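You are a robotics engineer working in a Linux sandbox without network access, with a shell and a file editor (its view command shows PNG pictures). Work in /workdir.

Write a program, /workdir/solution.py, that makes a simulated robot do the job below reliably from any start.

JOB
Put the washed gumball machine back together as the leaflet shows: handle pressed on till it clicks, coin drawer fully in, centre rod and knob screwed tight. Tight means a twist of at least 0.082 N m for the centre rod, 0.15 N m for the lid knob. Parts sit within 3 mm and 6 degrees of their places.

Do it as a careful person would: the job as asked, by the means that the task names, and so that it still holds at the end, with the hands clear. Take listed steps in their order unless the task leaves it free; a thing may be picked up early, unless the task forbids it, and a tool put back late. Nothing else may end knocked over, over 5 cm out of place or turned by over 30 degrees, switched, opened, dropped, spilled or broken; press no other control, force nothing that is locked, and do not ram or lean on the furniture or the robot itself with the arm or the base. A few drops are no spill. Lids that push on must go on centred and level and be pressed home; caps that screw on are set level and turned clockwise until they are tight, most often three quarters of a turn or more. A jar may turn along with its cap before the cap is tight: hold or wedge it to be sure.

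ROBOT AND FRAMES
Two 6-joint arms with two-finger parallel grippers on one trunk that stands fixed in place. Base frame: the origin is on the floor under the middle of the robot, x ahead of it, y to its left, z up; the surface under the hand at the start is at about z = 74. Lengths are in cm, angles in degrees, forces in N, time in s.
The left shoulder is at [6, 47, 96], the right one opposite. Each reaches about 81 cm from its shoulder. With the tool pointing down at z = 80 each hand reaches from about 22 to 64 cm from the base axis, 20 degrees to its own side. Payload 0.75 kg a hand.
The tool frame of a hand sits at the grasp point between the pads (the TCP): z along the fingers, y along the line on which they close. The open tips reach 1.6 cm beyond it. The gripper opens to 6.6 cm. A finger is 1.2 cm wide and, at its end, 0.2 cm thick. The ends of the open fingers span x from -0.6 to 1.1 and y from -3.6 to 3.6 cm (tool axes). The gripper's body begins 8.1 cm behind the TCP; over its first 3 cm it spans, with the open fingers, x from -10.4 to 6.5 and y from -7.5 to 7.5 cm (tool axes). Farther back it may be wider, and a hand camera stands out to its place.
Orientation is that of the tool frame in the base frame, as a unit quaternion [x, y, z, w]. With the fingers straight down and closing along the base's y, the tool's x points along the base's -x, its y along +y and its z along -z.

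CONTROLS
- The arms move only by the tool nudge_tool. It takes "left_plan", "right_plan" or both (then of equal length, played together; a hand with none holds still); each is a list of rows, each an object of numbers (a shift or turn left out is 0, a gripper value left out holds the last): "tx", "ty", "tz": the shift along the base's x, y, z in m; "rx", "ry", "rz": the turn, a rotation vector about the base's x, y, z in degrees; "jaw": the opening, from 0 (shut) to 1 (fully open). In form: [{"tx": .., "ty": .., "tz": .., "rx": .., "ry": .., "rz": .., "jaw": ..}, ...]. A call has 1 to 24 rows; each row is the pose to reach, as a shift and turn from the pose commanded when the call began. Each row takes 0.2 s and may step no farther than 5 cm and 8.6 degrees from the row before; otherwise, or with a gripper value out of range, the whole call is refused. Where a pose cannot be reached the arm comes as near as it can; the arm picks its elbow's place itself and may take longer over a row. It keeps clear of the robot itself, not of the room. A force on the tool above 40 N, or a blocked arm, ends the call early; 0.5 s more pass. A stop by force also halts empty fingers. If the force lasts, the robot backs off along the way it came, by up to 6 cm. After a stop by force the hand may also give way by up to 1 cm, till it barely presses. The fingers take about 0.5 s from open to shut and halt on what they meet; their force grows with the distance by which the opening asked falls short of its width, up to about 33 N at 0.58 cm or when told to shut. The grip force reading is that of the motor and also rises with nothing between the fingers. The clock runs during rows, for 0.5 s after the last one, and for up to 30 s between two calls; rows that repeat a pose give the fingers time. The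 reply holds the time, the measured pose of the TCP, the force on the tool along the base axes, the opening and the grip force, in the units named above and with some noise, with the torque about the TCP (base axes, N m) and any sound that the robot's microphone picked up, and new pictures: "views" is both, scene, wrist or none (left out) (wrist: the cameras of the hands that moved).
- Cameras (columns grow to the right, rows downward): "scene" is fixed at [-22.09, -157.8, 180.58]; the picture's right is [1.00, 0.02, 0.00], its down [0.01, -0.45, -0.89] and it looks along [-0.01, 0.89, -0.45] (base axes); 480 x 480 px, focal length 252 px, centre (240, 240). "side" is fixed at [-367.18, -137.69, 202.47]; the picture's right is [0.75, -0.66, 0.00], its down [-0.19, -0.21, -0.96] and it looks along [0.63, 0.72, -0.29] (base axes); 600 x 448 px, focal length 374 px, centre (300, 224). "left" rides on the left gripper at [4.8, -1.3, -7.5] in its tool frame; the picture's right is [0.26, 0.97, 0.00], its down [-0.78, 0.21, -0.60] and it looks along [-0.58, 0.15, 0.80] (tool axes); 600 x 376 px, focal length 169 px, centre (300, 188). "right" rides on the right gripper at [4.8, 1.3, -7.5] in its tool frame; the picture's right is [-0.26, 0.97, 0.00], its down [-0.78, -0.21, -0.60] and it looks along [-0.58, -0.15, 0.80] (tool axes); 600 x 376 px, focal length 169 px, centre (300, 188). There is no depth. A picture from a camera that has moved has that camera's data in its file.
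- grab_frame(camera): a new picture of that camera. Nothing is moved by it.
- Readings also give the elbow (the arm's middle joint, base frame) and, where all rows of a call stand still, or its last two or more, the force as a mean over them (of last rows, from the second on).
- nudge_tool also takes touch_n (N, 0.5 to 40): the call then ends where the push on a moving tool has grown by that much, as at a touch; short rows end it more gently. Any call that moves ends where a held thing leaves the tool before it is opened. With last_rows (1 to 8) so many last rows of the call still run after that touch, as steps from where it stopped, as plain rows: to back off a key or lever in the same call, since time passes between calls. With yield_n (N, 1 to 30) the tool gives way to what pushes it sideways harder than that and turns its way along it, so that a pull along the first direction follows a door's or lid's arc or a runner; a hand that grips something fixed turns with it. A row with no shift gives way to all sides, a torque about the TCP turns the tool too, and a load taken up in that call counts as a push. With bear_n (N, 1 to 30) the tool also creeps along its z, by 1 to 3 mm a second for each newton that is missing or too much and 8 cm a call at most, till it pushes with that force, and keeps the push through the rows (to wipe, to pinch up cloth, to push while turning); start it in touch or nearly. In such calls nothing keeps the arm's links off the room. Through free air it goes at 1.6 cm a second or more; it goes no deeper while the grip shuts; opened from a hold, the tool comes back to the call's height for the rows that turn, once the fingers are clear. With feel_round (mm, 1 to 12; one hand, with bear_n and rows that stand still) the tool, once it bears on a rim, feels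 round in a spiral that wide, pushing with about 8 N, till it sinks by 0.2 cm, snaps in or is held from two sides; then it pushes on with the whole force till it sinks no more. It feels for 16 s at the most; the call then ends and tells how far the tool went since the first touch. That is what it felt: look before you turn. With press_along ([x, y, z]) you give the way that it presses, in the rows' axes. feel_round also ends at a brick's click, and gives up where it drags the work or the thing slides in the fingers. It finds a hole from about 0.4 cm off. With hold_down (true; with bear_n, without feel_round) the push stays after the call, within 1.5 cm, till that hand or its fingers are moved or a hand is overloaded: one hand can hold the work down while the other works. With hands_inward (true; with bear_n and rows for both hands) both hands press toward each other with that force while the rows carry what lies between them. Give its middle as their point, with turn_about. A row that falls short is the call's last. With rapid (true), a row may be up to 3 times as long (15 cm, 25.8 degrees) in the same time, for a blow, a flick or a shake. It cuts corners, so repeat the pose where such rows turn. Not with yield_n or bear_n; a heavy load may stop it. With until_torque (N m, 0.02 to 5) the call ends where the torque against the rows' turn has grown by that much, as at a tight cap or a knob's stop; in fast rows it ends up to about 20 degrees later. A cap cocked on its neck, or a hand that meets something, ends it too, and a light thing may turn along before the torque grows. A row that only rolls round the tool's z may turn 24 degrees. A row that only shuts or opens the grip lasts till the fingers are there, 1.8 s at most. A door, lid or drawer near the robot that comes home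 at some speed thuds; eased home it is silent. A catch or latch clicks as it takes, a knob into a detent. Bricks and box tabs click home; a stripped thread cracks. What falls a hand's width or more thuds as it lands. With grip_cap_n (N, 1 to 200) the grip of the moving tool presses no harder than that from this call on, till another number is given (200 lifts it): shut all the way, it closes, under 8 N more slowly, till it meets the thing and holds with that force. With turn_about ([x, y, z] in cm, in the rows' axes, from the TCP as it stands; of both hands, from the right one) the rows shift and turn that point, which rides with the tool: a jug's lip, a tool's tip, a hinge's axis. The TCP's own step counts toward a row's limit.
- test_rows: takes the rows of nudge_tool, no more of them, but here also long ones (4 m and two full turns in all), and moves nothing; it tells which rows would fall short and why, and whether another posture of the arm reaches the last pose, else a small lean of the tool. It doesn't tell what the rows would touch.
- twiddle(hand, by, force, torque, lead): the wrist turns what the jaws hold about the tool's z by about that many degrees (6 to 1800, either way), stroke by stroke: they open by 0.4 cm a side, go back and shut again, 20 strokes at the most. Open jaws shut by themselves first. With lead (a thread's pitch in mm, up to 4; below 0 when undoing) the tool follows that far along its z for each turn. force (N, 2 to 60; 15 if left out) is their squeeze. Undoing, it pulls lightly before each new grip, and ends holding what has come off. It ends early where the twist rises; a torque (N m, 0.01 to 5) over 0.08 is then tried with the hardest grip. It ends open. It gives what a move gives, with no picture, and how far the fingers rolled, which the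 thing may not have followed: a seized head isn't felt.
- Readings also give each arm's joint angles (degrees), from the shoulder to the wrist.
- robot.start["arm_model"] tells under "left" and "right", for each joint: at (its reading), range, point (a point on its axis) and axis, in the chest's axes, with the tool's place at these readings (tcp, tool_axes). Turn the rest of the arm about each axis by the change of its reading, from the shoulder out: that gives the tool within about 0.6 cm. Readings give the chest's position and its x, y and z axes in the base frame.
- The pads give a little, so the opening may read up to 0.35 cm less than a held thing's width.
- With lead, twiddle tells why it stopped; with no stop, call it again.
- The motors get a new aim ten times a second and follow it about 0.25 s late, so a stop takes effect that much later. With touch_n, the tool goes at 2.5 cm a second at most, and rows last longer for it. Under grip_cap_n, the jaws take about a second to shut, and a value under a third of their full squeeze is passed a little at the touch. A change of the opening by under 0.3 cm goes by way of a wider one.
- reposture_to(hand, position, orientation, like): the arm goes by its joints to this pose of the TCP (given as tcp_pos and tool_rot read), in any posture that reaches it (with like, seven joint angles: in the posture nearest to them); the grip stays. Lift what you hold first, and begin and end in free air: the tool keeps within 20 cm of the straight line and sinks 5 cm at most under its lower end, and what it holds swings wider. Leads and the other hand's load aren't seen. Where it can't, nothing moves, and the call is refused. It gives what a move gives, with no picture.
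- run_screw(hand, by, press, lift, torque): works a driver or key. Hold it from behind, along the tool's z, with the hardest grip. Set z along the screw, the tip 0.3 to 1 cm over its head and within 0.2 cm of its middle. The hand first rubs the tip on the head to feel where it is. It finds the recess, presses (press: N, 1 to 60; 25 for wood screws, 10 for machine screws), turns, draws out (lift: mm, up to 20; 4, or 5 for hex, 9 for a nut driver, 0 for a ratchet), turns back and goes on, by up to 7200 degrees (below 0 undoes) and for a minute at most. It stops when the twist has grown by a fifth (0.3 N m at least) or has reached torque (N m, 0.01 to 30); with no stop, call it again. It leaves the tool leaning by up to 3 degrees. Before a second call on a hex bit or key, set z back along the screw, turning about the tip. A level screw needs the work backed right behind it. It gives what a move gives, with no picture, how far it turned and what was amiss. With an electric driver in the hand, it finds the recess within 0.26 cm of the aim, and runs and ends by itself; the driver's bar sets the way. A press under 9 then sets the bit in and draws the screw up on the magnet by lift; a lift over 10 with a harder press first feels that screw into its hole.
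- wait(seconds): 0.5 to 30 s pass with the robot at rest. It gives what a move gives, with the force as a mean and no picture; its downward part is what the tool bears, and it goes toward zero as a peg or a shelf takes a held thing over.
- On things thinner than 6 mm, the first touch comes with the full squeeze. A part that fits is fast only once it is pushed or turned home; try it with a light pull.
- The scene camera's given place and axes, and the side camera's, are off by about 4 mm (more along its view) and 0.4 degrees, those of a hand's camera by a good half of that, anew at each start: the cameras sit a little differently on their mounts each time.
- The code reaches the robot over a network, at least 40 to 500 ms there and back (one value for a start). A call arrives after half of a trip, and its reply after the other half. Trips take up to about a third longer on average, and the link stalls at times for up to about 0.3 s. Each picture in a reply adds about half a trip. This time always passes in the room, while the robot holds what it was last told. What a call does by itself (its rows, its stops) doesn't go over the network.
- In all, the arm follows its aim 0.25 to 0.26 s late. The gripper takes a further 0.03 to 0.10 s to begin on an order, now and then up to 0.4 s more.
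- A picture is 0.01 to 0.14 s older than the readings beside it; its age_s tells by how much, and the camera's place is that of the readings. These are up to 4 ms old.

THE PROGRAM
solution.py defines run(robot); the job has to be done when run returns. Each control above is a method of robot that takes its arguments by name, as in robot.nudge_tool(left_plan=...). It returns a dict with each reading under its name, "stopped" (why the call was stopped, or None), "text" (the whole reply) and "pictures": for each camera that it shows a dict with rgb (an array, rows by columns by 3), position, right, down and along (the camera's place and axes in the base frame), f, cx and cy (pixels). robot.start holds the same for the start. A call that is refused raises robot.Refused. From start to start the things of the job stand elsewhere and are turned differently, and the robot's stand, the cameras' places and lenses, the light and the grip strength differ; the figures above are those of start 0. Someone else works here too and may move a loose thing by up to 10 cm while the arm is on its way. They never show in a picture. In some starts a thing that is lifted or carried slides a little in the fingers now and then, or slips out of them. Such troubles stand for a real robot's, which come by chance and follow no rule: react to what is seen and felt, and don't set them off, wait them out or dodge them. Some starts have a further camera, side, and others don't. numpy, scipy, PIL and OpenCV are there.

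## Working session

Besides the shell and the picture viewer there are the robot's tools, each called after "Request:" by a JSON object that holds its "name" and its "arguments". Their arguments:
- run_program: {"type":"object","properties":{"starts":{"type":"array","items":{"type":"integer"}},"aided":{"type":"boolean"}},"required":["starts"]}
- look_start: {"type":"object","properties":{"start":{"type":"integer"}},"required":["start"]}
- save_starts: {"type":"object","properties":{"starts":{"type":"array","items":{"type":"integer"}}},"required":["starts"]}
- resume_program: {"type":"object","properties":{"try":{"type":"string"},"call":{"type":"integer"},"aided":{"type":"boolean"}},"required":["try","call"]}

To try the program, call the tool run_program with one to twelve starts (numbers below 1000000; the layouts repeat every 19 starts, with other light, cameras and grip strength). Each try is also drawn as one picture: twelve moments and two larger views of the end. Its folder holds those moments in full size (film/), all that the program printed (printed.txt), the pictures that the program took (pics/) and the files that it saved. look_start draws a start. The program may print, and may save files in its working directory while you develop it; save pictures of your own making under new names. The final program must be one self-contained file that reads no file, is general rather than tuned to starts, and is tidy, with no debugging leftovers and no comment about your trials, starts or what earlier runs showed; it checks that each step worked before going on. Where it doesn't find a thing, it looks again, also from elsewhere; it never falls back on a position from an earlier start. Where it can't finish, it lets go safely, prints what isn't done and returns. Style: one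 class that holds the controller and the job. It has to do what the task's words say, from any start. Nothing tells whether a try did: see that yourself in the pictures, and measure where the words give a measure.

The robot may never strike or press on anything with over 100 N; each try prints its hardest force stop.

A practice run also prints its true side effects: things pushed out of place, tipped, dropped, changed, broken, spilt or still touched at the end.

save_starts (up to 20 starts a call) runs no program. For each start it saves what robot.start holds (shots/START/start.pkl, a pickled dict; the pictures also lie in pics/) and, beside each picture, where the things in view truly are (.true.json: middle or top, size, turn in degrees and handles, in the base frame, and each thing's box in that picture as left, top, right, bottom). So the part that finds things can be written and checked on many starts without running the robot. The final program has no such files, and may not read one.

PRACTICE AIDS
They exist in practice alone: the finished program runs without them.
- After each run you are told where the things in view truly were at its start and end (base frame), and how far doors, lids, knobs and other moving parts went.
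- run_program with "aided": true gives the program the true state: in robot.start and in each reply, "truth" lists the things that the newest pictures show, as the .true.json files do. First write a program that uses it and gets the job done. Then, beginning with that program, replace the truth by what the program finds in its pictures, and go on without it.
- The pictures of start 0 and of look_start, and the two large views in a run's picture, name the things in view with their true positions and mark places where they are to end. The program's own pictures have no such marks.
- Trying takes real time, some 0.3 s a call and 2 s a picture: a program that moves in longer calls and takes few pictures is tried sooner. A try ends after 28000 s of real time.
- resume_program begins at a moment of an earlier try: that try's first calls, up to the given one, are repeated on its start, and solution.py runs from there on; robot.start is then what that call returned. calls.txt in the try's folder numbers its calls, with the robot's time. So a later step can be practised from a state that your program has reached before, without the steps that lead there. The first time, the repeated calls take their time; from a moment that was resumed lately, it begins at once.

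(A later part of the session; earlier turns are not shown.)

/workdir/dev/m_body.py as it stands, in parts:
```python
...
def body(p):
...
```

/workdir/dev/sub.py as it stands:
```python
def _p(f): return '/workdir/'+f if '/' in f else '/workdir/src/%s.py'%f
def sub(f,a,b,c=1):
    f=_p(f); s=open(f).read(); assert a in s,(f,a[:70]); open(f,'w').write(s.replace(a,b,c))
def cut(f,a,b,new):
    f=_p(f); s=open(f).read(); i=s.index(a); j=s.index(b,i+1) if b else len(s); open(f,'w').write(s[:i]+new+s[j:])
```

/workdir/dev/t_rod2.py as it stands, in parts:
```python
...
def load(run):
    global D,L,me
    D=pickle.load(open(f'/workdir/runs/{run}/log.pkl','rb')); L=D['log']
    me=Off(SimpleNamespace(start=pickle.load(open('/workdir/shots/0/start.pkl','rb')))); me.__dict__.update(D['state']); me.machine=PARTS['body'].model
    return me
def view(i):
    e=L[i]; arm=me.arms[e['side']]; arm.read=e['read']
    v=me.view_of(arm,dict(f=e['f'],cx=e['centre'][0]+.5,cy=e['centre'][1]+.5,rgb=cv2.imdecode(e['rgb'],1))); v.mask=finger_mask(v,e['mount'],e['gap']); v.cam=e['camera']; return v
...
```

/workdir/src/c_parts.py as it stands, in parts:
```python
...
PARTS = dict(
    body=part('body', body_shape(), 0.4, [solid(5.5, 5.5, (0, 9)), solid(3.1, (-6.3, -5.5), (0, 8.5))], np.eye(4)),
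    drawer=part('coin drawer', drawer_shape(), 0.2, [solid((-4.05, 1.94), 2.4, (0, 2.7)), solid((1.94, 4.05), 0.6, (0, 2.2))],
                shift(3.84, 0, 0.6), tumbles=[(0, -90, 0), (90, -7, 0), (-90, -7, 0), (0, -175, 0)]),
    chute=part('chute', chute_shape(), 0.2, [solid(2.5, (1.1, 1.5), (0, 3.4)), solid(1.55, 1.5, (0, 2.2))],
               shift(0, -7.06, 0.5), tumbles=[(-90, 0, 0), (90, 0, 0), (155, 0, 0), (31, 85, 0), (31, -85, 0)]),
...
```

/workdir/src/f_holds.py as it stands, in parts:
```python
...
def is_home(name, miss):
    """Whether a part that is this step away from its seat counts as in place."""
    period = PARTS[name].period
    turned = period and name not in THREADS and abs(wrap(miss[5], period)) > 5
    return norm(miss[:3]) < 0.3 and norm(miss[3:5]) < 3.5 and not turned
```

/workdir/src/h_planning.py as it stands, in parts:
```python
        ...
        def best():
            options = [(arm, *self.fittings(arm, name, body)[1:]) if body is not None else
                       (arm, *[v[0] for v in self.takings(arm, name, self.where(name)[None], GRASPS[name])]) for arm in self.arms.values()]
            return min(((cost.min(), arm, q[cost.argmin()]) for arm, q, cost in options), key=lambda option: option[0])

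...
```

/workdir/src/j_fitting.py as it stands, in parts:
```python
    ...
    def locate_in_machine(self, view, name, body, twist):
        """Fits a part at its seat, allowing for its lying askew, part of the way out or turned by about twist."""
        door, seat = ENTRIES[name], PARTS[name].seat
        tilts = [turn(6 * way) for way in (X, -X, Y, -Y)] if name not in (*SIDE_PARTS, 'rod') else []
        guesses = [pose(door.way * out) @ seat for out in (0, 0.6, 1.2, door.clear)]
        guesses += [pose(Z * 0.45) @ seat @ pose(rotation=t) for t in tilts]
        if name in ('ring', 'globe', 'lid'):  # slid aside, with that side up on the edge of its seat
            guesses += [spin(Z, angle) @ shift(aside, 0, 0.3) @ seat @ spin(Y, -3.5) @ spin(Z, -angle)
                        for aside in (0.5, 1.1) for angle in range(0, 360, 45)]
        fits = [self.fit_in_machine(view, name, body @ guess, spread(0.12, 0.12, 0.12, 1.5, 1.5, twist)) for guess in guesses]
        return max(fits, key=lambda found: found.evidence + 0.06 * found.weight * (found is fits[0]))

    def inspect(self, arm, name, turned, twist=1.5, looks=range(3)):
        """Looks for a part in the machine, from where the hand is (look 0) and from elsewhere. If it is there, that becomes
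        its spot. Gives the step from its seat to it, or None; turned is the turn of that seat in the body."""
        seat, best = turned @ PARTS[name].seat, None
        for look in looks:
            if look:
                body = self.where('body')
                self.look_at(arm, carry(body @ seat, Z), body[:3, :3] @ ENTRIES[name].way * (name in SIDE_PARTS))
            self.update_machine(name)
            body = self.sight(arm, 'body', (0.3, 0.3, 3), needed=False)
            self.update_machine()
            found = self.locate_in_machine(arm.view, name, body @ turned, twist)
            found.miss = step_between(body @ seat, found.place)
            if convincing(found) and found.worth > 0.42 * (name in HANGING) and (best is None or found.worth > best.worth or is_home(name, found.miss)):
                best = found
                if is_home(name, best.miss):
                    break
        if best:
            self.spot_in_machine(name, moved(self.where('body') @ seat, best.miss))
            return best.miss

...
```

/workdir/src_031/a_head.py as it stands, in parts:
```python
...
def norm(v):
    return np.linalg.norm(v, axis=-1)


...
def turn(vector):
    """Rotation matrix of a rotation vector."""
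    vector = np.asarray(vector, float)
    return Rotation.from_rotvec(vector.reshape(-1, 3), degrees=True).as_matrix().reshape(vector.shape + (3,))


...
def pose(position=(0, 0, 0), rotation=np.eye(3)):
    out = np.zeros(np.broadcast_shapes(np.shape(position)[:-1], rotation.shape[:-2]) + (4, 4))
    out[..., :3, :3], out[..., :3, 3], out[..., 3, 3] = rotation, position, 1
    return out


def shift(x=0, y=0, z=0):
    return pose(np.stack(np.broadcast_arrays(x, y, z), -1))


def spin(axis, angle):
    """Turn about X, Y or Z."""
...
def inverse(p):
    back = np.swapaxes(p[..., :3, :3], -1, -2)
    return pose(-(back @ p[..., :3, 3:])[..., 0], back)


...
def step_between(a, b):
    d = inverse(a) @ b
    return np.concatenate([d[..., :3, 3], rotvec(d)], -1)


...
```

```bash
cd /workdir; cat src/e_vision.py | sed -n 1,175p
```

```text
# ---------------------------------------------------------------- pictures

def finger_shape(gap):
    """Edges of the fingers, by which a camera finds how it sits on its hand."""
    def at(s, x, z, out=0.0):
        return x, s * (gap / 2 + 0.005 + 0.097 * (1.56 - z) + out), z
    return join(*[shape for s in (1, -1) for shape in (
        lines([at(s, -2.072, -4), at(s, -0.086, 1.56), at(s, 0.829, 1.56)], -s * Y),
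        lines([at(s, 0.829, 1.56, 0.407), at(s, 1.591, -2, 1.446)], X),
        lines([at(s, -1.074, -4), at(s, 0.286, -0.197)], -s * Y),
        lines([at(s, 1.034, -4), at(s, 0.697, -2.289)], -s * Y))])


FINGER_HULLS = (
    [(-0.09, 0, 1.56), (0.83, 0, 1.56), (0.83, 0.42, 1.56), (-2.1, 0.55, -4), (1.93, 0.55, -4), (1.6, 1.82, -2), (1.6, 2.3, -4)],
    [(x, y, z) for x, z in ((1.7, -3.5), (2.45, -4.2), (2.9, -5), (3.05, -5.7), (2.9, -6.4), (-1, -4)) for y in (0.6, 2.25)],
    [(x, y, z) for x, z in ((-2.1, -3.9), (2.6, -6.3), (1.5, -8), (-2.6, -7.5)) for y in (0.5, 2.3)])


def given_pose(picture):
    return pose(picture['position'], Rotation.from_matrix(np.c_[picture['right'], picture['down'], picture['along']]).as_matrix())


def pixels(view, points):
    return points[..., :2] / np.maximum(points[..., 2:], 0.2) * view.focal + view.centre


def round_kernel(radius):
    return cv2.getStructuringElement(cv2.MORPH_ELLIPSE, (2 * radius + 1,) * 2)


def finger_mask(view, mount, gap):
    mask = np.zeros(view.image.shape[:2], np.uint8)
    for s, hull in product((1, -1), FINGER_HULLS):
        uv = pixels(view, carry(inverse(mount), (np.array(hull) + Y * gap / 2) * (1, s, 1)))
        cv2.fillConvexPoly(mask, cv2.convexHull(np.round(uv).astype(np.int32)), 1)
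    mask[-28:] = 1
    mask = cv2.erode(cv2.dilate(mask, round_kernel(8)), round_kernel(5))
    return cv2.copyMakeBorder(mask[2:-2, 2:-2], 2, 2, 2, 2, cv2.BORDER_CONSTANT, value=1)


def look_up(image, uv, kind=cv2.INTER_LINEAR):
    """The image's values at any array of pixel places."""
    flat = uv.reshape(-1, uv.shape[-2], 2).astype(np.float32)
    out = cv2.remap(image, flat, None, kind, borderMode=cv2.BORDER_REPLICATE)
    return out.reshape(uv.shape[:-1] + image.shape[2:])


def crowding(uv, normal, length):
    """How many model edges run through the picture at each edge point; together they count as one."""
    pairs = cKDTree(uv).query_pairs(7, output_type='ndarray')
    i, j = np.r_[pairs, pairs[:, ::-1]].T
    apart, reach = uv[i] - uv[j], np.clip(length[j], 1, 7)
    share = np.maximum(1 - np.abs(dot(apart, normal[j, ::-1] * (-1, 1))) / reach, 0) * np.minimum(length[j], 1)
    share *= np.exp(-0.5 * (dot(apart, normal[j]) / 1.2) ** 2) * dot(normal[i], normal[j]) ** 2
    return np.maximum(np.minimum(length, 1) + np.bincount(i, share, len(uv)), 1)


def edges_in(view, model, seen, blockers=NO_FACES):
    """The model's edge points that show when it has pose seen in the camera's frame."""
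    p, t, out, facing = outline(model, inverse(seen)[:3, 3])
    points = carry(seen, p)
    uv = pixels(view, points)
    show = np.flatnonzero(facing & (points[:, 2] > 1) & (look_up(view.mask, uv, cv2.INTER_NEAREST) == 0))
    faces = np.concatenate([carry(seen, model['faces']), blockers])
    show = show[~hidden(points[show], faces, 0.06 + 2.2 * np.maximum(model['rounding'][show], 0))]
    p, points, uv = p[show], points[show], uv[show]
    along = (pixels(view, points + 0.01 * t[show] @ seen[:3, :3].T) - uv) / 0.01
    normal = unit(along)[:, ::-1] * (-1, 1)
    pull = (np.c_[normal, -dot(normal, points[:, :2]) / points[:, 2]] * view.focal / points[:, 2:]) @ seen[:3, :3]
    sign = np.where(dot(pull, out[show]) < 0, -1, 1)[:, None]
    length = norm(along) * model['spacing'][show]
    return SimpleNamespace(uv=uv, normal=normal * sign, slope=np.c_[pull, np.radians(np.cross(p, pull))] * sign,
                           weight=np.minimum(length / 4, 1) / crowding(uv, normal, length), contrast=model['contrast'],
                           share=len(show) / max(facing.sum(), 1))


def contrast_across(view, edges, offsets, width):
    """How fast the colour changes along each edge point's normal."""
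    line = edges.uv[:, None] + offsets[:, None] * edges.normal[:, None]
    along = edges.normal[:, None, ::-1] * (-1, 1)
    colours = np.mean([look_up(view.image, line + k * along, cv2.INTER_CUBIC) for k in np.linspace(-width, width, 4)], 0)
    change = norm(np.gradient(colours, offsets, axis=1)) / 1.73 / edges.contrast
    return change * (look_up(view.mask, line, cv2.INTER_NEAREST) == 0)


def nearest_edges(view, edges, reach):
    """For each edge point, how far along its normal the picture has an edge, and how clear that is."""
    offsets = np.arange(-reach - 3, reach + 3.01, 0.5)
    change = contrast_across(view, edges, offsets, 1.5)
    peak = (change >= cv2.dilate(change, np.ones((1, 3)))) & (change > 0.45 * cv2.dilate(change, np.ones((1, 9))))
    peak &= np.abs(offsets) <= reach + 0.5
    best = (peak * change / (change + 2) * np.exp(-0.5 * (offsets / (0.6 * reach)) ** 2)).argmax(1).clip(1, len(offsets) - 2)
    a, b, c = (change[np.arange(len(best)), best + k] for k in (-1, 0, 1))
    found = peak[np.arange(len(best)), best] & (a > 0) & (c > 0)
    return offsets[best] + found * 0.25 * (a - c) / np.minimum(a - 2 * b + c, -1e-6), found * b ** 2 / (b ** 2 + 1)


def rough_fit(view, model, seen, doubt, blockers):
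    """Searches the whole range of doubt (a covariance) for the poses whose edges lie best on the picture's."""
    edges = edges_in(view, model, seen, blockers)
    if len(edges.uv) < 12:
        return [seen]
    values, vectors = np.linalg.eigh(doubt)
    root = vectors * np.sqrt(np.maximum(values, 0))
    keep = np.linspace(0, len(edges.uv) - 1, min(len(edges.uv), 220)).astype(int)
    slope, weight = (edges.slope @ root)[keep], edges.weight[keep] / edges.weight[keep].sum()
    scatter = np.percentile(norm(slope), 80)
    if scatter < 1:
        return [seen]
    reach = int(np.clip(3.5 * scatter, 6, 70))
    change = contrast_across(view, edges, np.arange(-reach, reach + 1.), 2.5)[keep]
    change = change ** 2 / (change ** 2 + 4)
    change -= 0.7 * cv2.blur(change, (13, 1))
    random = np.random.default_rng(0)
    tries = random.normal(size=(5000, 6)) * 1.2
    for blur in [b for b in (6, 4, 2.7, 1.8) if b < scatter / 2.5] + [1.2, 0.8, 0.6]:
        soft = cv2.GaussianBlur(cv2.dilate(change, np.ones((1, 2 * int(blur) + 1))), (0, 0), sigmaX=blur, sigmaY=0.01)
        soft[:, [0, -1]] = 0
        at = np.clip(np.rint(tries @ slope.T).astype(int) + reach, 0, 2 * reach)
        best = tries[np.argsort(0.004 * dot(tries, tries) - soft[np.arange(len(keep)), at] @ weight)[:80]]
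        nearby = np.linalg.cholesky(np.linalg.inv((slope.T * weight) @ slope / (0.45 * blur) ** 2 + 8 * np.eye(6)))
        tries = np.r_[best, np.repeat(best, 25, 0) + random.normal(size=(2000, 6)) @ nearby.T]
    rivals = [b for b in best if np.sqrt(((slope @ (b - best[0])) ** 2) @ weight) > 2]
    return [moved(seen, root @ b) for b in [best[0]] + rivals[:1]]


def judged(view, model, seen, blockers, penalty=0):
    """How well a pose agrees with the picture. Worth is the share of its edges that fit, less a penalty; evidence is
    their amount beyond chance, by which poses are compared."""
    edges = edges_in(view, model, seen, blockers)
    weight, worth = edges.weight.sum(), -1
    if weight > 5:
        miss, clear = nearest_edges(view, edges, 1.5)
        worth = (clear * np.exp(-0.5 * (miss / 0.7) ** 2)) @ edges.weight / weight - penalty
    return SimpleNamespace(seen=seen, worth=worth, weight=weight, evidence=(worth - 0.3) * max(weight, 5), share=edges.share,
                           knowledge=np.zeros((6, 6)))


def convincing(found):
    return found.worth > 0.33 + 0.6 / np.sqrt(found.weight + 1)


def fine_fit(view, model, seen, expected, doubt, blockers):
    """Pulls the pose onto the nearest edges; also gives what the picture tells of it (knowledge)."""
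    prior, knowledge = np.linalg.inv(doubt + spread(0.002, 0.01)), np.zeros((6, 6))
    for reach in (5, 3.5, 2.5, 2, 1.5):
        edges = edges_in(view, model, seen, blockers)
        if edges.weight.sum() < 5:
            break
        miss, clear = nearest_edges(view, edges, reach)
        weight = edges.weight * clear / (1 + (miss / (0.35 * reach)) ** 2)
        weight *= 1 / 0.35 ** 2 / np.sqrt(1 + edges.weight.sum() / 20)
        knowledge = (edges.slope.T * weight) @ edges.slope
        seen = moved(seen, np.linalg.solve(knowledge + prior, edges.slope.T @ (weight * miss) + prior @ step_between(seen, expected)))
    away = step_between(expected, seen)
    found = judged(view, model, seen, blockers, 0.004 * away @ prior @ away)
    found.knowledge = knowledge
    return found


def fit(view, model, expected, doubt, blockers=NO_FACES):
    """The model's pose in the camera's frame, given where it is expected and the doubt of that."""
    starts = rough_fit(view, model, expected, doubt, blockers)
    if np.abs(step_between(expected, starts[0]) / np.repeat([0.3, 2], 3)).max() > 1:
        starts += rough_fit(view, model, starts[0], doubt * 0.1, blockers)[:1]
    if starts[0] is not expected:
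        starts.append(expected)
    return max((fine_fit(view, model, s, expected, doubt, blockers) for s in starts), key=lambda found: found.evidence)


def clearness(view, camera, places):
    """How well a camera with this pose would show each place: from 0 (hidden, far or at a slant) to 1."""
```

```bash
cd /workdir; cat > dev/insp.py <<'E'
import glob,re,sys,collections
R=collections.defaultdict(list)
for f in sorted(sum([glob.glob('runs/%s_start*/notes.txt'%r) for r in sys.argv[1].split(',')],[])):
    L=open(f).read().split('\n')
    for i,l in enumerate(L):
        m=re.search(r'inspected (\w+) (.*)',l)
        if m:
            n=m[1]; p=re.search(r'p(\d+)\]',l)[1]; best=None
            for k in range(i-1,0,-1):
                g=re.search(r'fit %s pic (\d+) score (\S+) weight (\S+)'%n,L[k])
                if not g: break
                e=(float(g[2])-.3)*float(g[3])
                if best is None or e>best[0]: best=(e,float(g[2]),float(g[3]))
            R[n].append((best and best[1],best and best[2],f.split('/')[1],m[2],L[i+1].split('] ',1)[1].strip()[:70]))
for n,v in R.items():
    v=[x for x in v if x[0] is not None]; v.sort(); print(n,len(v),[x[0] for x in v][:14],'...',v[len(v)//2][0])
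    if len(sys.argv)>2 and n in sys.argv[2]:
        for x in v[:7]: print('    ',x)
E
python dev/insp.py 029,031,034,035 lid,globe,ring | cut -c1-220; cat src/f_holds.py | sed -n 62,125p; sed -n '/def posture_near/,/^def /p' src/d_arm.py
```

```text
drawer 27 [0.54, 0.56, 0.6, 0.6, 0.63, 0.63, 0.64, 0.65, 0.65, 0.65, 0.65, 0.66, 0.66, 0.69] ... 0.69
chute 27 [0.54, 0.55, 0.57, 0.58, 0.59, 0.6, 0.62, 0.63, 0.64, 0.65, 0.66, 0.67, 0.68, 0.68] ... 0.68
plate 27 [0.47, 0.51, 0.51, 0.53, 0.57, 0.57, 0.58, 0.59, 0.59, 0.63, 0.63, 0.64, 0.64, 0.66] ... 0.66
handle 33 [0.42, 0.43, 0.44, 0.46, 0.5, 0.52, 0.53, 0.53, 0.54, 0.57, 0.62, 0.62, 0.63, 0.67] ... 0.72
wheel 31 [0.67, 0.85, 0.87, 0.87, 0.88, 0.89, 0.89, 0.9, 0.9, 0.9, 0.91, 0.91, 0.91, 0.91] ... 0.92
baffle 44 [0.33, 0.34, 0.36, 0.37, 0.37, 0.37, 0.37, 0.38, 0.39, 0.41, 0.45, 0.46, 0.53, 0.61] ... 0.71
rod 29 [0.58, 0.59, 0.62, 0.63, 0.65, 0.65, 0.66, 0.66, 0.66, 0.66, 0.66, 0.68, 0.69, 0.69] ... 0.7
ring 33 [0.37, 0.38, 0.46, 0.49, 0.51, 0.51, 0.51, 0.52, 0.52, 0.52, 0.53, 0.53, 0.54, 0.54] ... 0.55
     (0.37, 250.89, '034_start59', 'None', 'TRUE ring in body [0.66 0.72 9.7 ] yaw -94.00 tilt 5 body [34.5, -4.1,')
     (0.38, 275.97, '034_start59', '[ 0.18  0.07 -0.03  1.35 -0.85  7.96]', 'TRUE ring in body [0.66 0.72 9.7 ] yaw -94.00 tilt 5 body [34.5, -4.1,')
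     (0.46, 269.81, '035_start5', '[ 1.15 -0.04  0.19  0.05 -5.11 -0.26]', 'TRUE ring in body [0.96 0.34 9.7 ] yaw 75.00 tilt 6 body [38.7, -11.4,')
     (0.49, 270.9, '035_start5', '[ 0.97  0.31  0.48  1.37 -5.26 -0.33]', 'TRUE ring in body [0.96 0.34 9.7 ] yaw 75.00 tilt 6 body [38.7, -11.4,')
     (0.51, 183.74, '029_start5', '[-0.02  0.02  0.01 -0.74 -0.9  -0.13]', 'TRUE ring in body [-0.08 -0.05  9.4 ] yaw 58.00 tilt 0 body [36.6, -6.')
     (0.51, 197.07, '034_start66', '[ 0.02  0.03 -0.02 -0.7  -0.48  0.41]', 'TRUE ring in body [0.05 0.18 9.4 ] yaw 61.00 tilt 0 body [33.8, -4.9, ')
     (0.51, 272.14, '035_start6', '[ 0.72 -0.61  0.5  -3.02 -3.87 -0.29]', 'TRUE ring in body [0.93 0.37 9.8 ] yaw -165.00 tilt 5 body [42.6, -7.3')
globe 29 [0.47, 0.54, 0.55, 0.55, 0.56, 0.56, 0.56, 0.58, 0.58, 0.59, 0.59, 0.6, 0.6, 0.6] ... 0.61
     (0.47, 311.97, '034_start66', '[-0.1  -0.09 -0.   -0.64  0.59  0.23]', 'TRUE globe in body [ 0.    0.05 14.3 ] yaw 172.00 tilt 0 body [33.8, -')
     (0.54, 242.94, '029_start9', '[ 0.09  0.03 -0.01  0.16 -0.68  0.32]', 'TRUE globe in body [-0.1  -0.01 14.3 ] yaw -162.00 tilt 0 body [34.7, ')
     (0.55, 235.51, '031_start54', '[ 0.1  -0.    0.01 -0.   -0.76 -0.05]', 'TRUE globe in body [-0.15 -0.03 14.3 ] yaw 32.00 tilt 0 body [40.2, 7.')
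     (0.55, 272.71, '035_start3', '[ 0.05  0.11  0.03  0.88 -0.12  0.22]', 'TRUE globe in body [ 0.08 -0.09 14.9 ] yaw -25.00 tilt 11 body [41.2, ')
     (0.56, 277.06, '029_start7', '[-0.13 -0.02 -0.02  0.04  0.92  0.62]', 'TRUE globe in body [ 0.09  0.13 14.3 ] yaw -108.00 tilt 0 body [33.4, ')
     (0.56, 322.85, '031_start55', '[-0.11 -0.07 -0.02 -0.6   0.87 -0.12]', 'TRUE globe in body [ 0.08 -0.11 14.3 ] yaw -63.00 tilt 0 body [33.3, 8')
     (0.56, 357.36, '035_start6', '[ 0.29 -0.68  0.51 -8.19 -2.91 -0.24]', 'TRUE globe in body [-0.09  0.   14.8 ] yaw -146.00 tilt 9 body [42.6, ')
lid 50 [0.25, 0.28, 0.29, 0.3, 0.3, 0.3, 0.32, 0.32, 0.32, 0.32, 0.32, 0.32, 0.33, 0.34] ... 0.71
     (0.25, 135.44, '035_start5', 'None', 'TRUE lid in body [ 0.64 -0.59 21.7 ] yaw 9.00 tilt 27 body [38.7, -11.')
     (0.28, 132.22, '035_start6', 'None', 'TRUE lid in body [-0.4  -0.39 21.8 ] yaw 59.00 tilt 22 body [42.6, -7.')
     (0.29, 114.14, '035_start5', 'None', 'TRUE lid in body [ 0.64 -0.59 21.7 ] yaw 9.00 tilt 27 body [38.7, -11.')
     (0.3, 122.14, '035_start6', 'None', 'TRUE lid in body [-0.4  -0.39 21.8 ] yaw 59.00 tilt 22 body [42.6, -7.')
     (0.3, 130.21, '035_start5', 'None', 'TRUE lid in body [ 2.62 -2.57 20.  ] yaw 13.00 tilt 31 body [38.7, -11')
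     (0.3, 131.88, '035_start5', 'None', 'TRUE lid in body [ 2.62 -2.57 20.  ] yaw 13.00 tilt 31 body [38.7, -11')
     (0.32, 110.84, '035_start6', 'None', 'TRUE lid in body [-0.4  -0.39 21.8 ] yaw 59.00 tilt 22 body [42.6, -7.')
knob 27 [0.36, 0.45, 0.45, 0.49, 0.49, 0.5, 0.51, 0.53, 0.53, 0.53, 0.55, 0.56, 0.6, 0.6] ... 0.6
         grasps((0, 0, 10), 1.4, [0], [-62, -54, -47, -40], pinch=TIPS, extra=3),
         *[all_round((0, 0, along), 1.4, 180, np.arange(30, 155, 15)) for along in (7, 5, 9, 3, 10.7)]],
    ring=[grasps((0, 5.24, height), 0.45, [0, 180], leans, about=ROUND, spare=1.6)
          for height, leans in ((1.55, [-10, 0, 10]), (1.65, [-40, -25, 20, 30, 40, 47]))],
    globe=[grasps((0, 3.85, 9.75), 0.3, [0, 180], np.r_[UPRIGHT, 54], about=ROUND, spare=2.2)],
    knob=[grasps((0, 0, 1.05), 2.56, ROUND, [0], pinch=CENTRED), grasps((0, 0, 0.9), 2.56, ROUND, final=False),
          all_round((0, 0, 0.85), 2.56, 90)]).items()}


def stage(out, aside=(0, 0, 0), tilt=(0, 0, 0), within=0.05):
    """A pose on the way in: how far the nose is before the entry, its offset and tilt, and its tolerance (body's axes)."""
    return SimpleNamespace(out=out, aside=np.array(aside), tilt=np.array(tilt), within=np.array(within))


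def entry(way, gates, play, clear=0, nose=(0, 0, 0), stages=None, guide='body', spare=1.2, wiggle=0, rim=0):
    """From its seat a part comes out along way (body's frame); it passes narrow places at the gates and is free beyond
    them and clear. Its nose (own frame) goes in first, with about this play, by these stages. Guide is the part that
    it has to be lined up with, spare how far the fingers may open on it, wiggle how far it is turned to find a notch,
    and rim the radius of an edge that may catch on one side."""
    stages = stages or [stage(0.17, within=0.05 + 0.07 * np.abs(way)), stage(-0.45, within=0.25 + 0.021 * rim)]
    return SimpleNamespace(way=way, gates=gates, play=np.array(play), clear=max([clear] + gates), nose=nose, stages=stages,
                           guide=guide, spare=spare, wiggle=wiggle, rim=rim)


DOWN_THE_FACE = [stage(0.75, (0, -0.25, 0), within=(0.2, 0.15, 0.3)),
                 stage(0.25, (0, -0.25, 0), within=(0.15, 0.15, 0.12)),
                 stage(0.2, (0, 0.1, 0), within=(0.04, 0.17, 0.12)),
                 stage(-0.4, (0, 0.1, 0), within=0.22)]
CORNER_FIRST = [stage(0.2, (0, -0.25, -0.3), (0, -7, 4.5), (0.15, 0.12, 0.1)),
                stage(-0.17, (0, -0.25, -0.3), (0, -7, 4.5), (0.08, 0.2, 0.2)),
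                stage(-0.17, (0, 0.3, 0.6), (0, -7, 4.5), (0.15, 0.25, 0.25)),
                stage(-0.8, (0, 0.25, 0.95), (0, -1, 2), 0.55)]
EDGE_FIRST = [stage(0.25, (0, -0.55, 0), (-5, 0, 0), (0.1, 0.15, 0.15)),
              stage(-0.3, (0, -0.55, 0), (-5, 0, 0), (0.15, 0.2, 0.15)),
              stage(-0.35, (0, 0.4, 0), (-5, 0, 0), (0.2, 0.35, 0.2)),
              stage(-0.9, (0, 0.3, 0), within=0.5)]
LEVEL = (0.11, 0.11, 0)
ENTRIES = dict(
    drawer=entry(X, [5.71], (0, 0.1, 0.1), nose=(-4.05, 1.98, 2.19), stages=CORNER_FIRST),
    chute=entry(Z, [8], (0.12, 0, 0), nose=(0, 1.5, 0), stages=DOWN_THE_FACE),
    plate=entry(Z, [4.6], (0.12, 0, 0), nose=(0, -2.4, 0), stages=DOWN_THE_FACE, spare=0.4),
    handle=entry(-Y, [0.9], (0.08, 0, 0.08), stages=[stage(0.4, within=(0.05, 0.15, 0.05)), stage(-0.6)], guide='plate'),
    wheel=entry(Z, [2.8, 2], LEVEL), baffle=entry(Z, [0.8], LEVEL, wiggle=6, rim=4.6), rod=entry(Z, [2.1], LEVEL),
    ring=entry(Z, [0.4], LEVEL, 13.4, rim=4.7), globe=entry(Z, [0.9], (0.2, 0.2, 0), 12.7, (0, 4.8, 0), EDGE_FIRST),
    lid=entry(Z, [2, 0.7], LEVEL, 3, guide='rod'), knob=entry(Z, [], LEVEL, 0.7, guide='rod'))
# A thread starts this far above its seat. So many strokes must stop, each followed by a brisk turn in which the fingers
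# may slip, before the part is tried with the proof torque (N m).
THREADS = dict(rod=SimpleNamespace(start=0.6, stops=1, brisk_turn=0, proof=0.14),
               knob=SimpleNamespace(start=0.7, stops=3, brisk_turn=45, proof=0.16))
HANGING = ('ring', 'globe')  # held by their wall, so that they sag in the fingers
HUBBED = ('wheel', 'baffle')  # held by a round hub, so that they may twist in the fingers


def symmetries(name):
    """The turns of the body's frame that leave the part's seat as it is."""
    seat = PARTS[name].seat
    return seat @ spin(Z, np.arange(0, 360, 20 if name == 'rod' else PARTS[name].period or 20)) @ inverse(seat)


def is_home(name, miss):
    """Whether a part that is this step away from its seat counts as in place."""
    period = PARTS[name].period
    turned = period and name not in THREADS and abs(wrap(miss[5], period)) > 5
    return norm(miss[:3]) < 0.3 and norm(miss[3:5]) < 3.5 and not turned
def posture_near(side, tool, q):
    both = postures(side, tool)
    both = q + wrap(both - q)
    first = np.abs(both[0] - q).sum(-1) < np.abs(both[1] - q).sum(-1)
    return np.where(first[..., None], both[0], both[1])


def leeway(q):
```

```bash
cd /workdir; python dev/insp.py 029,031,034 lid,baffle,handle,knob | cut -c1-200 | grep -A7 -E "^(lid|baffle|handle|knob)" | grep -v -E "^(rod|ring|wheel)" | sed 's/ body \[[0-9].*//' ; cat dev/t_rod2.py | head -30; grep -n "inspected globe" runs/035_start3/notes.txt;  awk '/INSTALL baffle/{f=1} f' runs/035_start7/notes.txt | grep -v -E "head pan|examine|   fit |offset|out of reach" | head -50 | cut -c1-150
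```

```text
handle 33 [0.42, 0.43, 0.44, 0.46, 0.5, 0.52, 0.53, 0.53, 0.54, 0.57, 0.62, 0.62, 0.63, 0.67] ... 0.72
     (0.42, 21.89, '029_start3', '[ 0.23 -0.05  0.65  0.76  1.22 -0.  ]', 'TRUE handle in body [-10.24   6.75   1.2 ] yaw 157.00 tilt 0
     (0.43, 27.79, '029_start3', '[-0.06 -0.01 -0.25 -0.16 -0.6   0.15]', 'TRUE handle in body [-10.28   6.62   1.2 ] yaw 158.00 tilt 0
     (0.44, 44.76, '029_start3', '[ 0.21 -0.07  0.08 -0.68  0.55  0.16]', 'TRUE handle in body [-10.16   6.8    1.2 ] yaw 157.00 tilt 0
     (0.46, 22.29, '029_start3', '[-0.1   0.07  0.07  0.07  0.77 -0.15]', 'TRUE handle in body [-10.24   6.75   1.2 ] yaw 157.00 tilt 0
     (0.5, 41.87, '034_start57', '[-0.02  0.06 -0.03  1.65  1.47  0.53]', 'TRUE handle in body [-0.04 -7.51  5.5 ] yaw 0.00 tilt 91
     (0.52, 34.08, '029_start3', '[ 0.24 -0.05  0.06 -0.44  0.91  0.29]', 'TRUE handle in body [-10.16   6.8    1.2 ] yaw 157.00 tilt 0
     (0.53, 27.61, '029_start3', '[ 0.08  0.15 -0.22 -2.61  1.65  0.08]', 'TRUE handle in body [-10.28   6.62   1.2 ] yaw 158.00 tilt 0
--
baffle 28 [0.53, 0.61, 0.65, 0.67, 0.68, 0.68, 0.69, 0.7, 0.7, 0.7, 0.71, 0.72, 0.73, 0.75] ... 0.75
     (0.53, 189.77, '031_start50', '[-0.59  0.01  0.4  -0.16 10.95  2.87]', 'TRUE baffle in body [ 0.51 -0.02  9.3 ] yaw -177.00 tilt 11
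     (0.61, 158.64, '034_start57', '[-0.01 -0.02  0.14 -0.09  0.33  0.35]', 'TRUE baffle in body [-0.03 -0.04  8.9 ] yaw 0.00 tilt 0
     (0.65, 158.38, '031_start38', '[ 0.14 -0.03  0.11  0.2   0.57  0.89]', 'TRUE baffle in body [ 0.25 -0.07  8.9 ] yaw 1.00 tilt 0
     (0.67, 151.39, '031_start52', '[-0.17  0.01  0.14 -0.51  0.2  -0.47]', 'TRUE baffle in body [-0.22 -0.01  8.9 ] yaw -180.00 tilt 0
     (0.68, 161.69, '034_start61', '[ 0.04 -0.06  0.07  0.03  0.15  0.22]', 'TRUE baffle in body [-0.01  0.1   8.9 ] yaw -180.00 tilt 0
     (0.68, 161.95, '031_start50', '[-0.04 -0.01  0.04 -0.64  0.15  0.36]', 'TRUE baffle in body [ 0.1  -0.05  8.9 ] yaw -180.00 tilt 0
     (0.69, 157.47, '034_start58', '[ 0.09  0.05  0.1   0.43 -0.18  0.19]', 'TRUE baffle in
--
lid 25 [0.71, 0.71, 0.72, 0.73, 0.74, 0.75, 0.76, 0.76, 0.78, 0.78, 0.78, 0.79, 0.8, 0.8] ... 0.8
     (0.71, 129.06, '029_start7', '[ 0.05  0.09 -0.08 -0.17 -0.39  0.17]', 'TRUE lid in body [-0.01  0.11 19.7 ] yaw 146.00 tilt 0
     (0.71, 133.76, '031_start50', '[-0.06 -0.04 -0.05  0.12  0.43  0.1 ]', 'TRUE lid in body [ 0.1   0.03 19.7 ] yaw 21.00 tilt 0
     (0.72, 131.07, '034_start65', '[ 0.02  0.04 -0.02  0.25 -0.19 -0.11]', 'TRUE lid in body [-0.06  0.14 19.7 ] yaw -64.00 tilt 0
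     (0.73, 129.65, '034_start66', '[ 0.01  0.05 -0.04  0.58 -0.01 -0.2 ]', 'TRUE lid in body [ 0.05  0.18 19.7 ] yaw -118.00 tilt 0
     (0.74, 134.06, '031_start51', '[-0.03 -0.06 -0.04 -0.46  0.11 -0.13]', 'TRUE lid in body [ 0.13  0.03 19.7 ] yaw -179.00 tilt 0
     (0.75, 131.9, '029_start9', '[-0.02 -0.01 -0.02 -0.16  0.18 -0.19]', 'TRUE lid in body [ 0.02 -0.08 19.7 ] yaw 83.00 tilt 0
     (0.76, 129.22, '034_start63', '[-0.01 -0.   -0.   -0.03  0.14  0.29]', 'TRUE lid in body [ 0.06  0.01 19.7 ] yaw 73.00 tilt 0
knob 25 [0.45, 0.45, 0.49, 0.49, 0.5, 0.51, 0.53, 0.53, 0.53, 0.55, 0.56, 0.6, 0.6, 0.61] ... 0.6
     (0.45, 48.26, '031_start38', '[-0.05  0.11 -0.07  2.27 -1.17  3.22]', 'TRUE knob in body [ 0.04  0.02 21.8 ] yaw -167.00 tilt 0
     (0.45, 53.2, '031_start52', '[ 0.03  0.04 -0.03  1.14 -1.11 -0.04]', 'TRUE knob in body [ 0.08  0.04 21.8 ] yaw 72.00 tilt 0
     (0.49, 52.64, '034_start58', '[-0.03  0.06 -0.11 -1.72  0.51 -0.13]', 'TRUE knob in body [ 0.06  0.01 21.8 ] yaw -87.00 tilt 0
     (0.49, 53.93, '031_start54', '[-0.1   0.04  0.01 -0.63  0.59  0.02]', 'TRUE knob in body [ 0.04 -0.04 21.8 ] yaw -116.00 tilt 0
     (0.5, 52.01, '031_start38', '[-0.12  0.07 -0.02 -0.07 -0.48 -0.04]', 'TRUE knob in body [ 0.01  0.02 21.8 ] yaw -175.00 tilt 0
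     (0.51, 55.98, '034_start57', '[-0.14 -0.08 -0.15  0.17  0.72 -0.02]', 'TRUE knob in body [ 0.   -0.04 21.8 ] yaw -135.00 tilt 0
     (0.53, 52.82, '034_start60', '[-0.11 -0.04 -0.03 -1.63  0.87 -0.01]', 'TRUE knob in body [ 0.03 -0.04 21.8 ] yaw -171.00 tilt 0
exec(open('/workdir/dev/off.py').read())
def load(run):
    global D,L,me
    D=pickle.load(open(f'/workdir/runs/{run}/log.pkl','rb')); L=D['log']
    me=Off(SimpleNamespace(start=pickle.load(open('/workdir/shots/0/start.pkl','rb')))); me.__dict__.update(D['state']); me.machine=PARTS['body'].model
    return me
def view(i):
    e=L[i]; arm=me.arms[e['side']]; arm.read=e['read']
    v=me.view_of(arm,dict(f=e['f'],cx=e['centre'][0]+.5,cy=e['centre'][1]+.5,rgb=cv2.imdecode(e['rgb'],1))); v.mask=finger_mask(v,e['mount'],e['gap']); v.cam=e['camera']; return v
if __name__=='__main__':
  ims=[]
  for run,ids,c in(('033_start1',(104,105),(63.3,-17)),('033_start1',(111,112),(63.3,-17)),('033_start4',(102,103),(38.7,-7.2)),('033_start2',(98,99),(53,-20))):
    me=load(run); me.views=[view(i) for i in ids]; me.lost={'rod'}
    print(run,[(p[:2].round(1),round(float(l),2)) for p,l in me.likely_places('rod',around(np.array(c),18))])
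    for v in me.views:
        t,w=me.from_above(v,.6,'rod'); i,j=np.nonzero(around(np.array(c),18)); s=np.s_[i.min():i.max(),j.min():j.max()]
        im=np.clip(128+t[s]*(250,1500,1500),0,255)*(w[s]>0.01)[...,None]; ims.append(cv2.resize(im.astype('u1'),(300,300),interpolation=0))
  sheet(ims,'/tmp/a.png',4,1,False)
1073:[1068 c435 p108]   inspected globe [ 0.05  0.11  0.03  0.88 -0.12  0.22]
[454 c194 p56] INSTALL baffle
[454 c194 p56]   take baffle right lean 20.00 cost 1.78
[469 c201 p58]     gap 2.11 of 2.26
[471 c203 p59]   fetched baffle hold [ 0.09 -0.08 -0.04 -0.48  0.21 -1.24]
[492 c213 p62]     stir
[515 c225 p64] SPOIL baffle [-0.38  0.36  0.  ]
[537 c236 p67]   inspected baffle [-0.26  0.19  1.35 -0.97 -1.17 -0.74]
[537 c236 p67]       TRUE baffle in body [-0.28  0.14  9.5 ] yaw -1.00 tilt 20 body [33.5, -3.6, 78.5] 53.00 0
[537 c236 p67] TROUBLE the baffle plate lies askew install < install < persist
[544 c239 p67] INSTALL baffle
[544 c239 p67]   take baffle right lean 10.00 cost 0.27
[550 c243 p69]   gaps [4.08, 6.6]
[550 c243 p69] TROUBLE the baffle plate is not where it was lose < lose < sight < take < take
[556 c246 p69] FIND body
[560 c248 p70]   identify body True lie [0] [33.49 -3.71] 52.40 views [69] cpu 5.50
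[560 c248 p70]   found [33.49 -3.71 73.95] 52.40
[560 c248 p70]    truth body [33.5, -3.6, 78.5] yaw 53.00 tilt 0 [74.0, 83.0]
[560 c248 p70] FIND baffle
[575 c252 p72]   inspected baffle [-0.13 -0.16  0.6  -1.04 -6.69 -0.18]
[575 c252 p72]       TRUE baffle in body [-0.28  0.14  9.5 ] yaw -1.00 tilt 20 body [33.5, -3.6, 78.5] 53.00 0
[575 c252 p72]   found [33.46 -3.95 82.75] 52.28
[575 c252 p72]    truth baffle [32.9, -3.5, 83.5] yaw 52.00 tilt 20 [81.2, 85.8]
[575 c252 p72] INSTALL baffle
[575 c252 p72]   take baffle right lean 10.00 cost 0.30
[586 c255 p73]   gaps [4.09, 6.6]
[586 c255 p73] TROUBLE the baffle plate is not where it was lose < lose < sight < take < take
[592 c258 p73] FIND baffle
[596 c260 p74]   identify baffle False
[601 c262 p75]   identify baffle False
[606 c264 p76]   identify baffle False
[610 c266 p77]   identify baffle False
[624 c271 p78]   identify baffle False
[638 c275 p79]   identify baffle False
[650 c278 p80]   identify baffle False
[663 c282 p81]   identify baffle False
[668 c284 p82]   identify baffle False
[673 c286 p83]   identify baffle False
[682 c289 p84]   identify baffle False
[686 c291 p85]   identify baffle False
[696 c294 p86]   identify baffle False
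[708 c298 p87]   identify baffle False
[718 c301 p88]   identify baffle False
[722 c303 p89]   identify baffle False
[732 c306 p90]   identify baffle False
[738 c308 p91]   identify baffle False
[748 c312 p93]   inspected baffle None
[748 c312 p93]       TRUE baffle in body [-0.28  0.14  9.5 ] yaw -1.00 tilt 20 body [33.5, -3.6, 78.5] 53.00 0
[748 c312 p93] TROUBLE the baffle plate is nowhere to be seen find < find < persist
[756 c315 p93] FIND baffle
[765 c319 p95]   inspected baffle None
```

```bash
cd /workdir; cp -r src src_035; cat dev/off.py | head -30; sed -n '/^PARTS/,/^def /p' src/c_parts.py | head -50
```

```text
# offline stand-in: the program's state with the logged survey pictures
import sys,time,pickle,glob
exec(compile(''.join(open(f).read() for f in sorted(glob.glob('/workdir/src/[a-y]_*.py'))),'all','exec'))
sys.path.insert(0,'/workdir/dev'); from show import sheet
np.set_printoptions(precision=2, suppress=True, linewidth=220)
NAMES={'gumball machine body':'body','coin drawer':'drawer','gumball chute':'chute','coin plate':'plate','turning handle':'handle','dispensing wheel':'wheel','baffle plate':'baffle','centre rod':'rod','globe ring':'ring','gumball globe':'globe','globe lid':'lid','lid knob':'knob','rod rest':'rest','leaflet':'leaflet'}
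def true_pose(t):
    n=NAMES.get(t['name'],t['name'])
    return pose((t['centre'][0],t['centre'][1],t['foot_top_z'][0]))@spin(Z,t['yaw'])@shift(0,.4*(n=='body'))
class Off(Assembler):
    def find_mount(s,arm,p): pass
def offline(n,count=12,run='02[67]'):
    D=pickle.load(open(glob.glob(f'/workdir/runs/{run}_start{n}/log.pkl')[0],'rb'))
    me=Off(SimpleNamespace(start=pickle.load(open('/workdir/shots/0/start.pkl','rb')))); T={}
    for side,arm in me.arms.items(): arm.mount=D['state']['arms'][side].mount
    for e in D['log'][:count]:
        arm=me.arms[e['side']]; arm.read=e['read']; arm.gap=e['gap']
        v=me.view_of(arm,dict(f=e['f'],cx=e['centre'][0]+.5,cy=e['centre'][1]+.5,rgb=cv2.imdecode(e['rgb'],1)))
        v.mask=finger_mask(v,arm.mount,arm.gap); me.views.append(v); T.update(e['truth'])
    return me,T
PARTS = dict(
    body=part('body', body_shape(), 0.4, [solid(5.5, 5.5, (0, 9)), solid(3.1, (-6.3, -5.5), (0, 8.5))], np.eye(4)),
    drawer=part('coin drawer', drawer_shape(), 0.2, [solid((-4.05, 1.94), 2.4, (0, 2.7)), solid((1.94, 4.05), 0.6, (0, 2.2))],
                shift(3.84, 0, 0.6), tumbles=[(0, -90, 0), (90, -7, 0), (-90, -7, 0), (0, -175, 0)]),
    chute=part('chute', chute_shape(), 0.2, [solid(2.5, (1.1, 1.5), (0, 3.4)), solid(1.55, 1.5, (0, 2.2))],
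               shift(0, -7.06, 0.5), tumbles=[(-90, 0, 0), (90, 0, 0), (155, 0, 0), (31, 85, 0), (31, -85, 0)]),
    plate=part('coin plate', plate_shape(), 0.2, [solid(2.5, 2.4, (0, 0.4)), solid(1.5, (-1.3, 2.4), (0, 1.7))],
               shift(0, -5.555, 6.29) @ spin(X, 90), tumbles=[(-93, 0, 0), (178, 0, 0)]),
    handle=part('handle', handle_shape(), 0.12, [solid(1.9, 0.7, (0, 2.4))], shift(0, -6.255, 5.38) @ spin(X, 90), 180,
                tumbles=[(97, 0, 0), (0, 43, 0), (0, 90, 0), (180, 0, 0)]),
    wheel=part('dispensing wheel', wheel_shape(), 0.35, [disc(4.6, 0, 1), disc(1.4, 0, 2)], shift(z=6.2), 120),
    baffle=part('baffle plate', baffle_shape(), 0.35, [disc(4.6, 0, 0.3), solid(5.4, 0.85, (0, 0.3)), disc(1.15, 0, 1.5)],
                shift(z=8.2), 180),
    rod=part('centre rod', rod_shape(), 0.25, [disc(0.7, 0, 14)], shift(z=7.6), 60, tumbles=[(0, 90, 0)], standing=shift(z=0.9)),
    ring=part('globe ring', ring_shape(), 0.4, [disc(5.5, 0, 1.6)], shift(z=8.6), 0),
    globe=part('globe', globe_shape(), 0.4, [disc(4.8, 0, 1), disc(6.4, 1, 8), disc(4.4, 8, 10)], shift(z=9.3), 0, 1.3),
    lid=part('lid', lid_shape(), 0.35, [disc(4.55, 0, 1.2), disc(1.32, 0, 2.3)], shift(z=18.6), 0),
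    knob=part('lid knob', knob_shape(), 0.15, [disc(1.3, 0, 1.8)], shift(z=20.9), 0, tumbles=[(90, 0, 0), (180, 0, 0)]),
    rest=part('rod rest', rest_shape(), 0.3, [solid(3, 3, (0, 0.5)), disc(1.6, 0, 3)], period=90))


def nearest_lie(name, place):
```

```bash
cd /workdir; export OMP_NUM_THREADS=1; cat > /tmp/e.py <<'E'
exec(open('/workdir/dev/sub.py').read())
cut('j_fitting',"        tilts = [turn(6","        if name in ('ring', 'globe', 'lid')","""        guesses = [pose(door.way * out) @ seat for out in (0, 0.6, 1.2, door.clear)]
        guesses += [spin(Z, angle) @ shift(z=rise + pivot) @ seat @ spin(Y, tilt) @ shift(z=-pivot) @ spin(Z, -angle)
                    for rise, tilt, pivot in PERCHES.get(name, ()) for angle in range(0, 360, 90 if tilt < 8 else 45)]
""")
sub('f_holds',"HANGING = (","""# How a part may sit askew: raised by so much, and tilted by so much about a point this high up its axis.
PERCHES = dict(wheel=[(0.45, 6, 0), (0.6, 14, 0)], baffle=[(0.45, 6, 0), (0.4, 12, 0), (0.3, 20, 0)], ring=[(0.45, 6, 0)],
               globe=[(0.45, 6, 0), (0.5, 10, 5)], lid=[(0.45, 6, 0), (1, 12, 1), (2, 24, 1)], knob=[(0.45, 6, 0)])
LEAST_WORTH = dict(wheel=0.5, baffle=0.45, ring=0.42, globe=0.42, lid=0.55)  # the empty seat fits nearly so well
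HANGING = (""")
sub('j_fitting',"found.worth > 0.42 * (name in HANGING)","found.worth > LEAST_WORTH.get(name, 0)")
E
python /tmp/e.py; sed -n '/def locate_in_machine/,/def inspect/p' src/j_fitting.py
cat > dev/t_perch.py <<'E'
import sys
__name__='x'; exec(open('/workdir/dev/t_rod2.py').read())
for run in sys.argv[1].split(','):
  for d in sorted(glob.glob('/workdir/runs/'+run)):
    load(d.split('/')[-1]); seen=set()
    for i,e in enumerate(L):
      for name in sys.argv[2].split(','):
        fs=[f for f in e['fits'] if f['name']==name]; ms=[f for f in e['fits'] if f['name']=='machine']
        if len(fs)>=8 and ms and not e['held'] and name in e['truth'] and 'body' in e['truth']:
            t=e['truth'][name]
            key=(name,t['tilt'],t['centre'][2]);
            if sum(k==key for k,_ in seen)>=2: continue
            seen.add((key,i))
            v=view(i); body=fs[0]['expected']@inverse(PARTS[name].seat)
            me.camera=lambda v:np.eye(4); me.blockers=lambda *a:fs[0]['blockers'].astype(float)
            c=time.time(); f=me.locate_in_machine(v,name,body,1.5); m=step_between(body@PARTS[name].seat,f.place)
            print(d.split('/')[-1],i,name,'true z',t['centre'][2],'tilt',t['tilt'],'| worth %.2f'%f.worth,m.round(1),'tilt %.0f'%norm(m[3:5]),'home' if is_home(name,m) else '','%.1fs'%(time.time()-c))
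E
python dev/t_perch.py '035_start*' baffle,globe,lid,wheel
```

```text
    def locate_in_machine(self, view, name, body, twist):
        """Fits a part at its seat, allowing for its lying askew, part of the way out or turned by about twist."""
        door, seat = ENTRIES[name], PARTS[name].seat
        guesses = [pose(door.way * out) @ seat for out in (0, 0.6, 1.2, door.clear)]
        guesses += [spin(Z, angle) @ shift(z=rise + pivot) @ seat @ spin(Y, tilt) @ shift(z=-pivot) @ spin(Z, -angle)
                    for rise, tilt, pivot in PERCHES.get(name, ()) for angle in range(0, 360, 90 if tilt < 8 else 45)]
        if name in ('ring', 'globe', 'lid'):  # slid aside, with that side up on the edge of its seat
            guesses += [spin(Z, angle) @ shift(aside, 0, 0.3) @ seat @ spin(Y, -3.5) @ spin(Z, -angle)
                        for aside in (0.5, 1.1) for angle in range(0, 360, 45)]
        fits = [self.fit_in_machine(view, name, body @ guess, spread(0.12, 0.12, 0.12, 1.5, 1.5, twist)) for guess in guesses]
        return max(fits, key=lambda found: found.evidence + 0.06 * found.weight * (found is fits[0]))

    def inspect(self, arm, name, turned, twist=1.5, looks=range(3)):
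035_start3 36 wheel true z 81.2 tilt 0 | worth 0.90 [-0.   0.   0.  -0.2  0.4 -0.1] tilt 0 home 1.6s
035_start3 44 baffle true z 83.4 tilt 20 | worth 0.63 [ 0.1  0.2  0.7 19.4 -0.5 -0.5] tilt 19  2.3s
035_start3 45 baffle true z 83.4 tilt 20 | worth 0.67 [ 0.1  0.2  0.6 19.6 -0.  -0.5] tilt 20  2.2s
035_start3 58 baffle true z 82.9 tilt 0 | worth 0.79 [-0.1  0.   0.1  0.4  0.6 -0.3] tilt 1 home 2.4s
035_start3 105 globe true z 88.9 tilt 11 | worth 0.61 [-0.6 -0.5  0.5 -4.6  9.2 -0.1] tilt 10  5.4s
035_start3 106 globe true z 88.9 tilt 11 | worth 0.64 [-0.8 -0.3  0.7 -2.2 11.2 -0. ] tilt 11  4.5s
035_start3 140 lid true z 94.9 tilt 5 | worth 0.79 [ 0.5  0.3  0.9  2.3 -4.7 -0. ] tilt 5  2.1s
035_start3 141 lid true z 94.9 tilt 6 | worth 0.85 [ 0.2  0.   1.1  1.1 -5.4  0.2] tilt 5  3.4s
035_start3 142 lid true z 94.9 tilt 6 | worth 0.83 [ 0.2 -0.   1.2  1.  -5.3  0.5] tilt 5  4.0s
035_start3 161 lid true z 75.1 tilt 180 | worth 0.42 [-0.   0.1  0.2  1.2  0.4  0.1] tilt 1 home 2.6s
035_start5 30 wheel true z 81.2 tilt 0 | worth 0.94 [-0.  -0.   0.   0.2 -0.1  3.8] tilt 0 home 1.4s
035_start5 37 baffle true z 83.7 tilt 0 | worth 0.75 [ 0.4  0.2  0.9  0.  -0.5  0.2] tilt 0  2.5s
035_start5 38 baffle true z 83.7 tilt 0 | worth 0.76 [ 0.4  0.1  0.8  0.1 -0.3  0.3] tilt 0  3.2s
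035_start5 48 baffle true z 82.9 tilt 0 | worth 0.79 [ 0.   0.   0.1 -0.1 -0.5 -0.2] tilt 0 home 2.1s
035_start5 110 globe true z 88.3 tilt 0 | worth 0.62 [ 0.2 -0.  -0.1 -0.2 -1.  -0. ] tilt 1 home 4.1s
035_start5 118 lid true z 95.7 tilt 27 | worth 0.35 [  0.1   0.2   2.1   2.5 -22.6   0.6] tilt 23  3.4s
035_start5 119 lid true z 95.7 tilt 27 | worth 0.40 [  0.4   0.    2.4   4.1 -26.5   0.9] tilt 27  2.9s
035_start5 157 lid true z 94.0 tilt 31 | worth 0.36 [ 0.2 -0.7  0.5 -3.8 -0.9  0.4] tilt 4  2.5s
035_start5 158 lid true z 94.0 tilt 31 | worth 0.31 [-0.8 -0.9  0.2 -3.1  2.8  0.1] tilt 4  3.1s
035_start6 35 wheel true z 81.2 tilt 0 | worth 0.88 [-0.  -0.   0.  -0.5  0.3  2.4] tilt 1 home 1.2s
035_start6 42 baffle true z 82.9 tilt 0 | worth 0.78 [-0.1 -0.   0.1 -0.5  0.4  0.3] tilt 1 home 2.6s
035_start6 86 globe true z 88.8 tilt 9 | worth 0.65 [ 0.4 -0.7  0.5 -8.5 -3.7 -0.6] tilt 9  4.6s
035_start6 87 globe true z 88.8 tilt 9 | worth 0.60 [ 0.4 -0.6  0.7 -7.1 -6.  -0.1] tilt 9  5.0s
035_start6 97 globe true z 88.3 tilt 0 | worth 0.73 [-0.1  0.  -0.   0.1  0.9  0. ] tilt 1 home 4.7s
035_start6 105 lid true z 95.8 tilt 22 | worth 0.73 [ -0.1   0.1   2.1 -19.5  11.5   1.1] tilt 23  3.4s
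035_start6 106 lid true z 95.8 tilt 22 | worth 0.70 [ -0.1   0.1   2.1 -19.4  11.7   1.1] tilt 23  3.3s
035_start7 43 wheel true z 83.3 tilt 10 | worth 0.52 [ 0.1  0.2  2.7  0.4 -1.4 -0.6] tilt 1  1.0s
035_start7 44 wheel true z 83.3 tilt 10 | worth 0.59 [ 0.1  0.3  2.3  8.4 -3.9 -0.5] tilt 9  1.1s
035_start7 55 wheel true z 81.2 tilt 0 | worth 0.94 [-0.   0.   0.1  0.   0.1  0.2] tilt 0 home 1.1s
035_start7 64 baffle true z 83.5 tilt 20 | worth 0.54 [-0.3  0.4  0.5 19.9 -0.5 -0.8] tilt 20  2.2s
035_start7 65 baffle true z 83.5 tilt 20 | worth 0.36 [-0.3  0.3  0.6 17.   0.2 -0.7] tilt 17  2.6s
```

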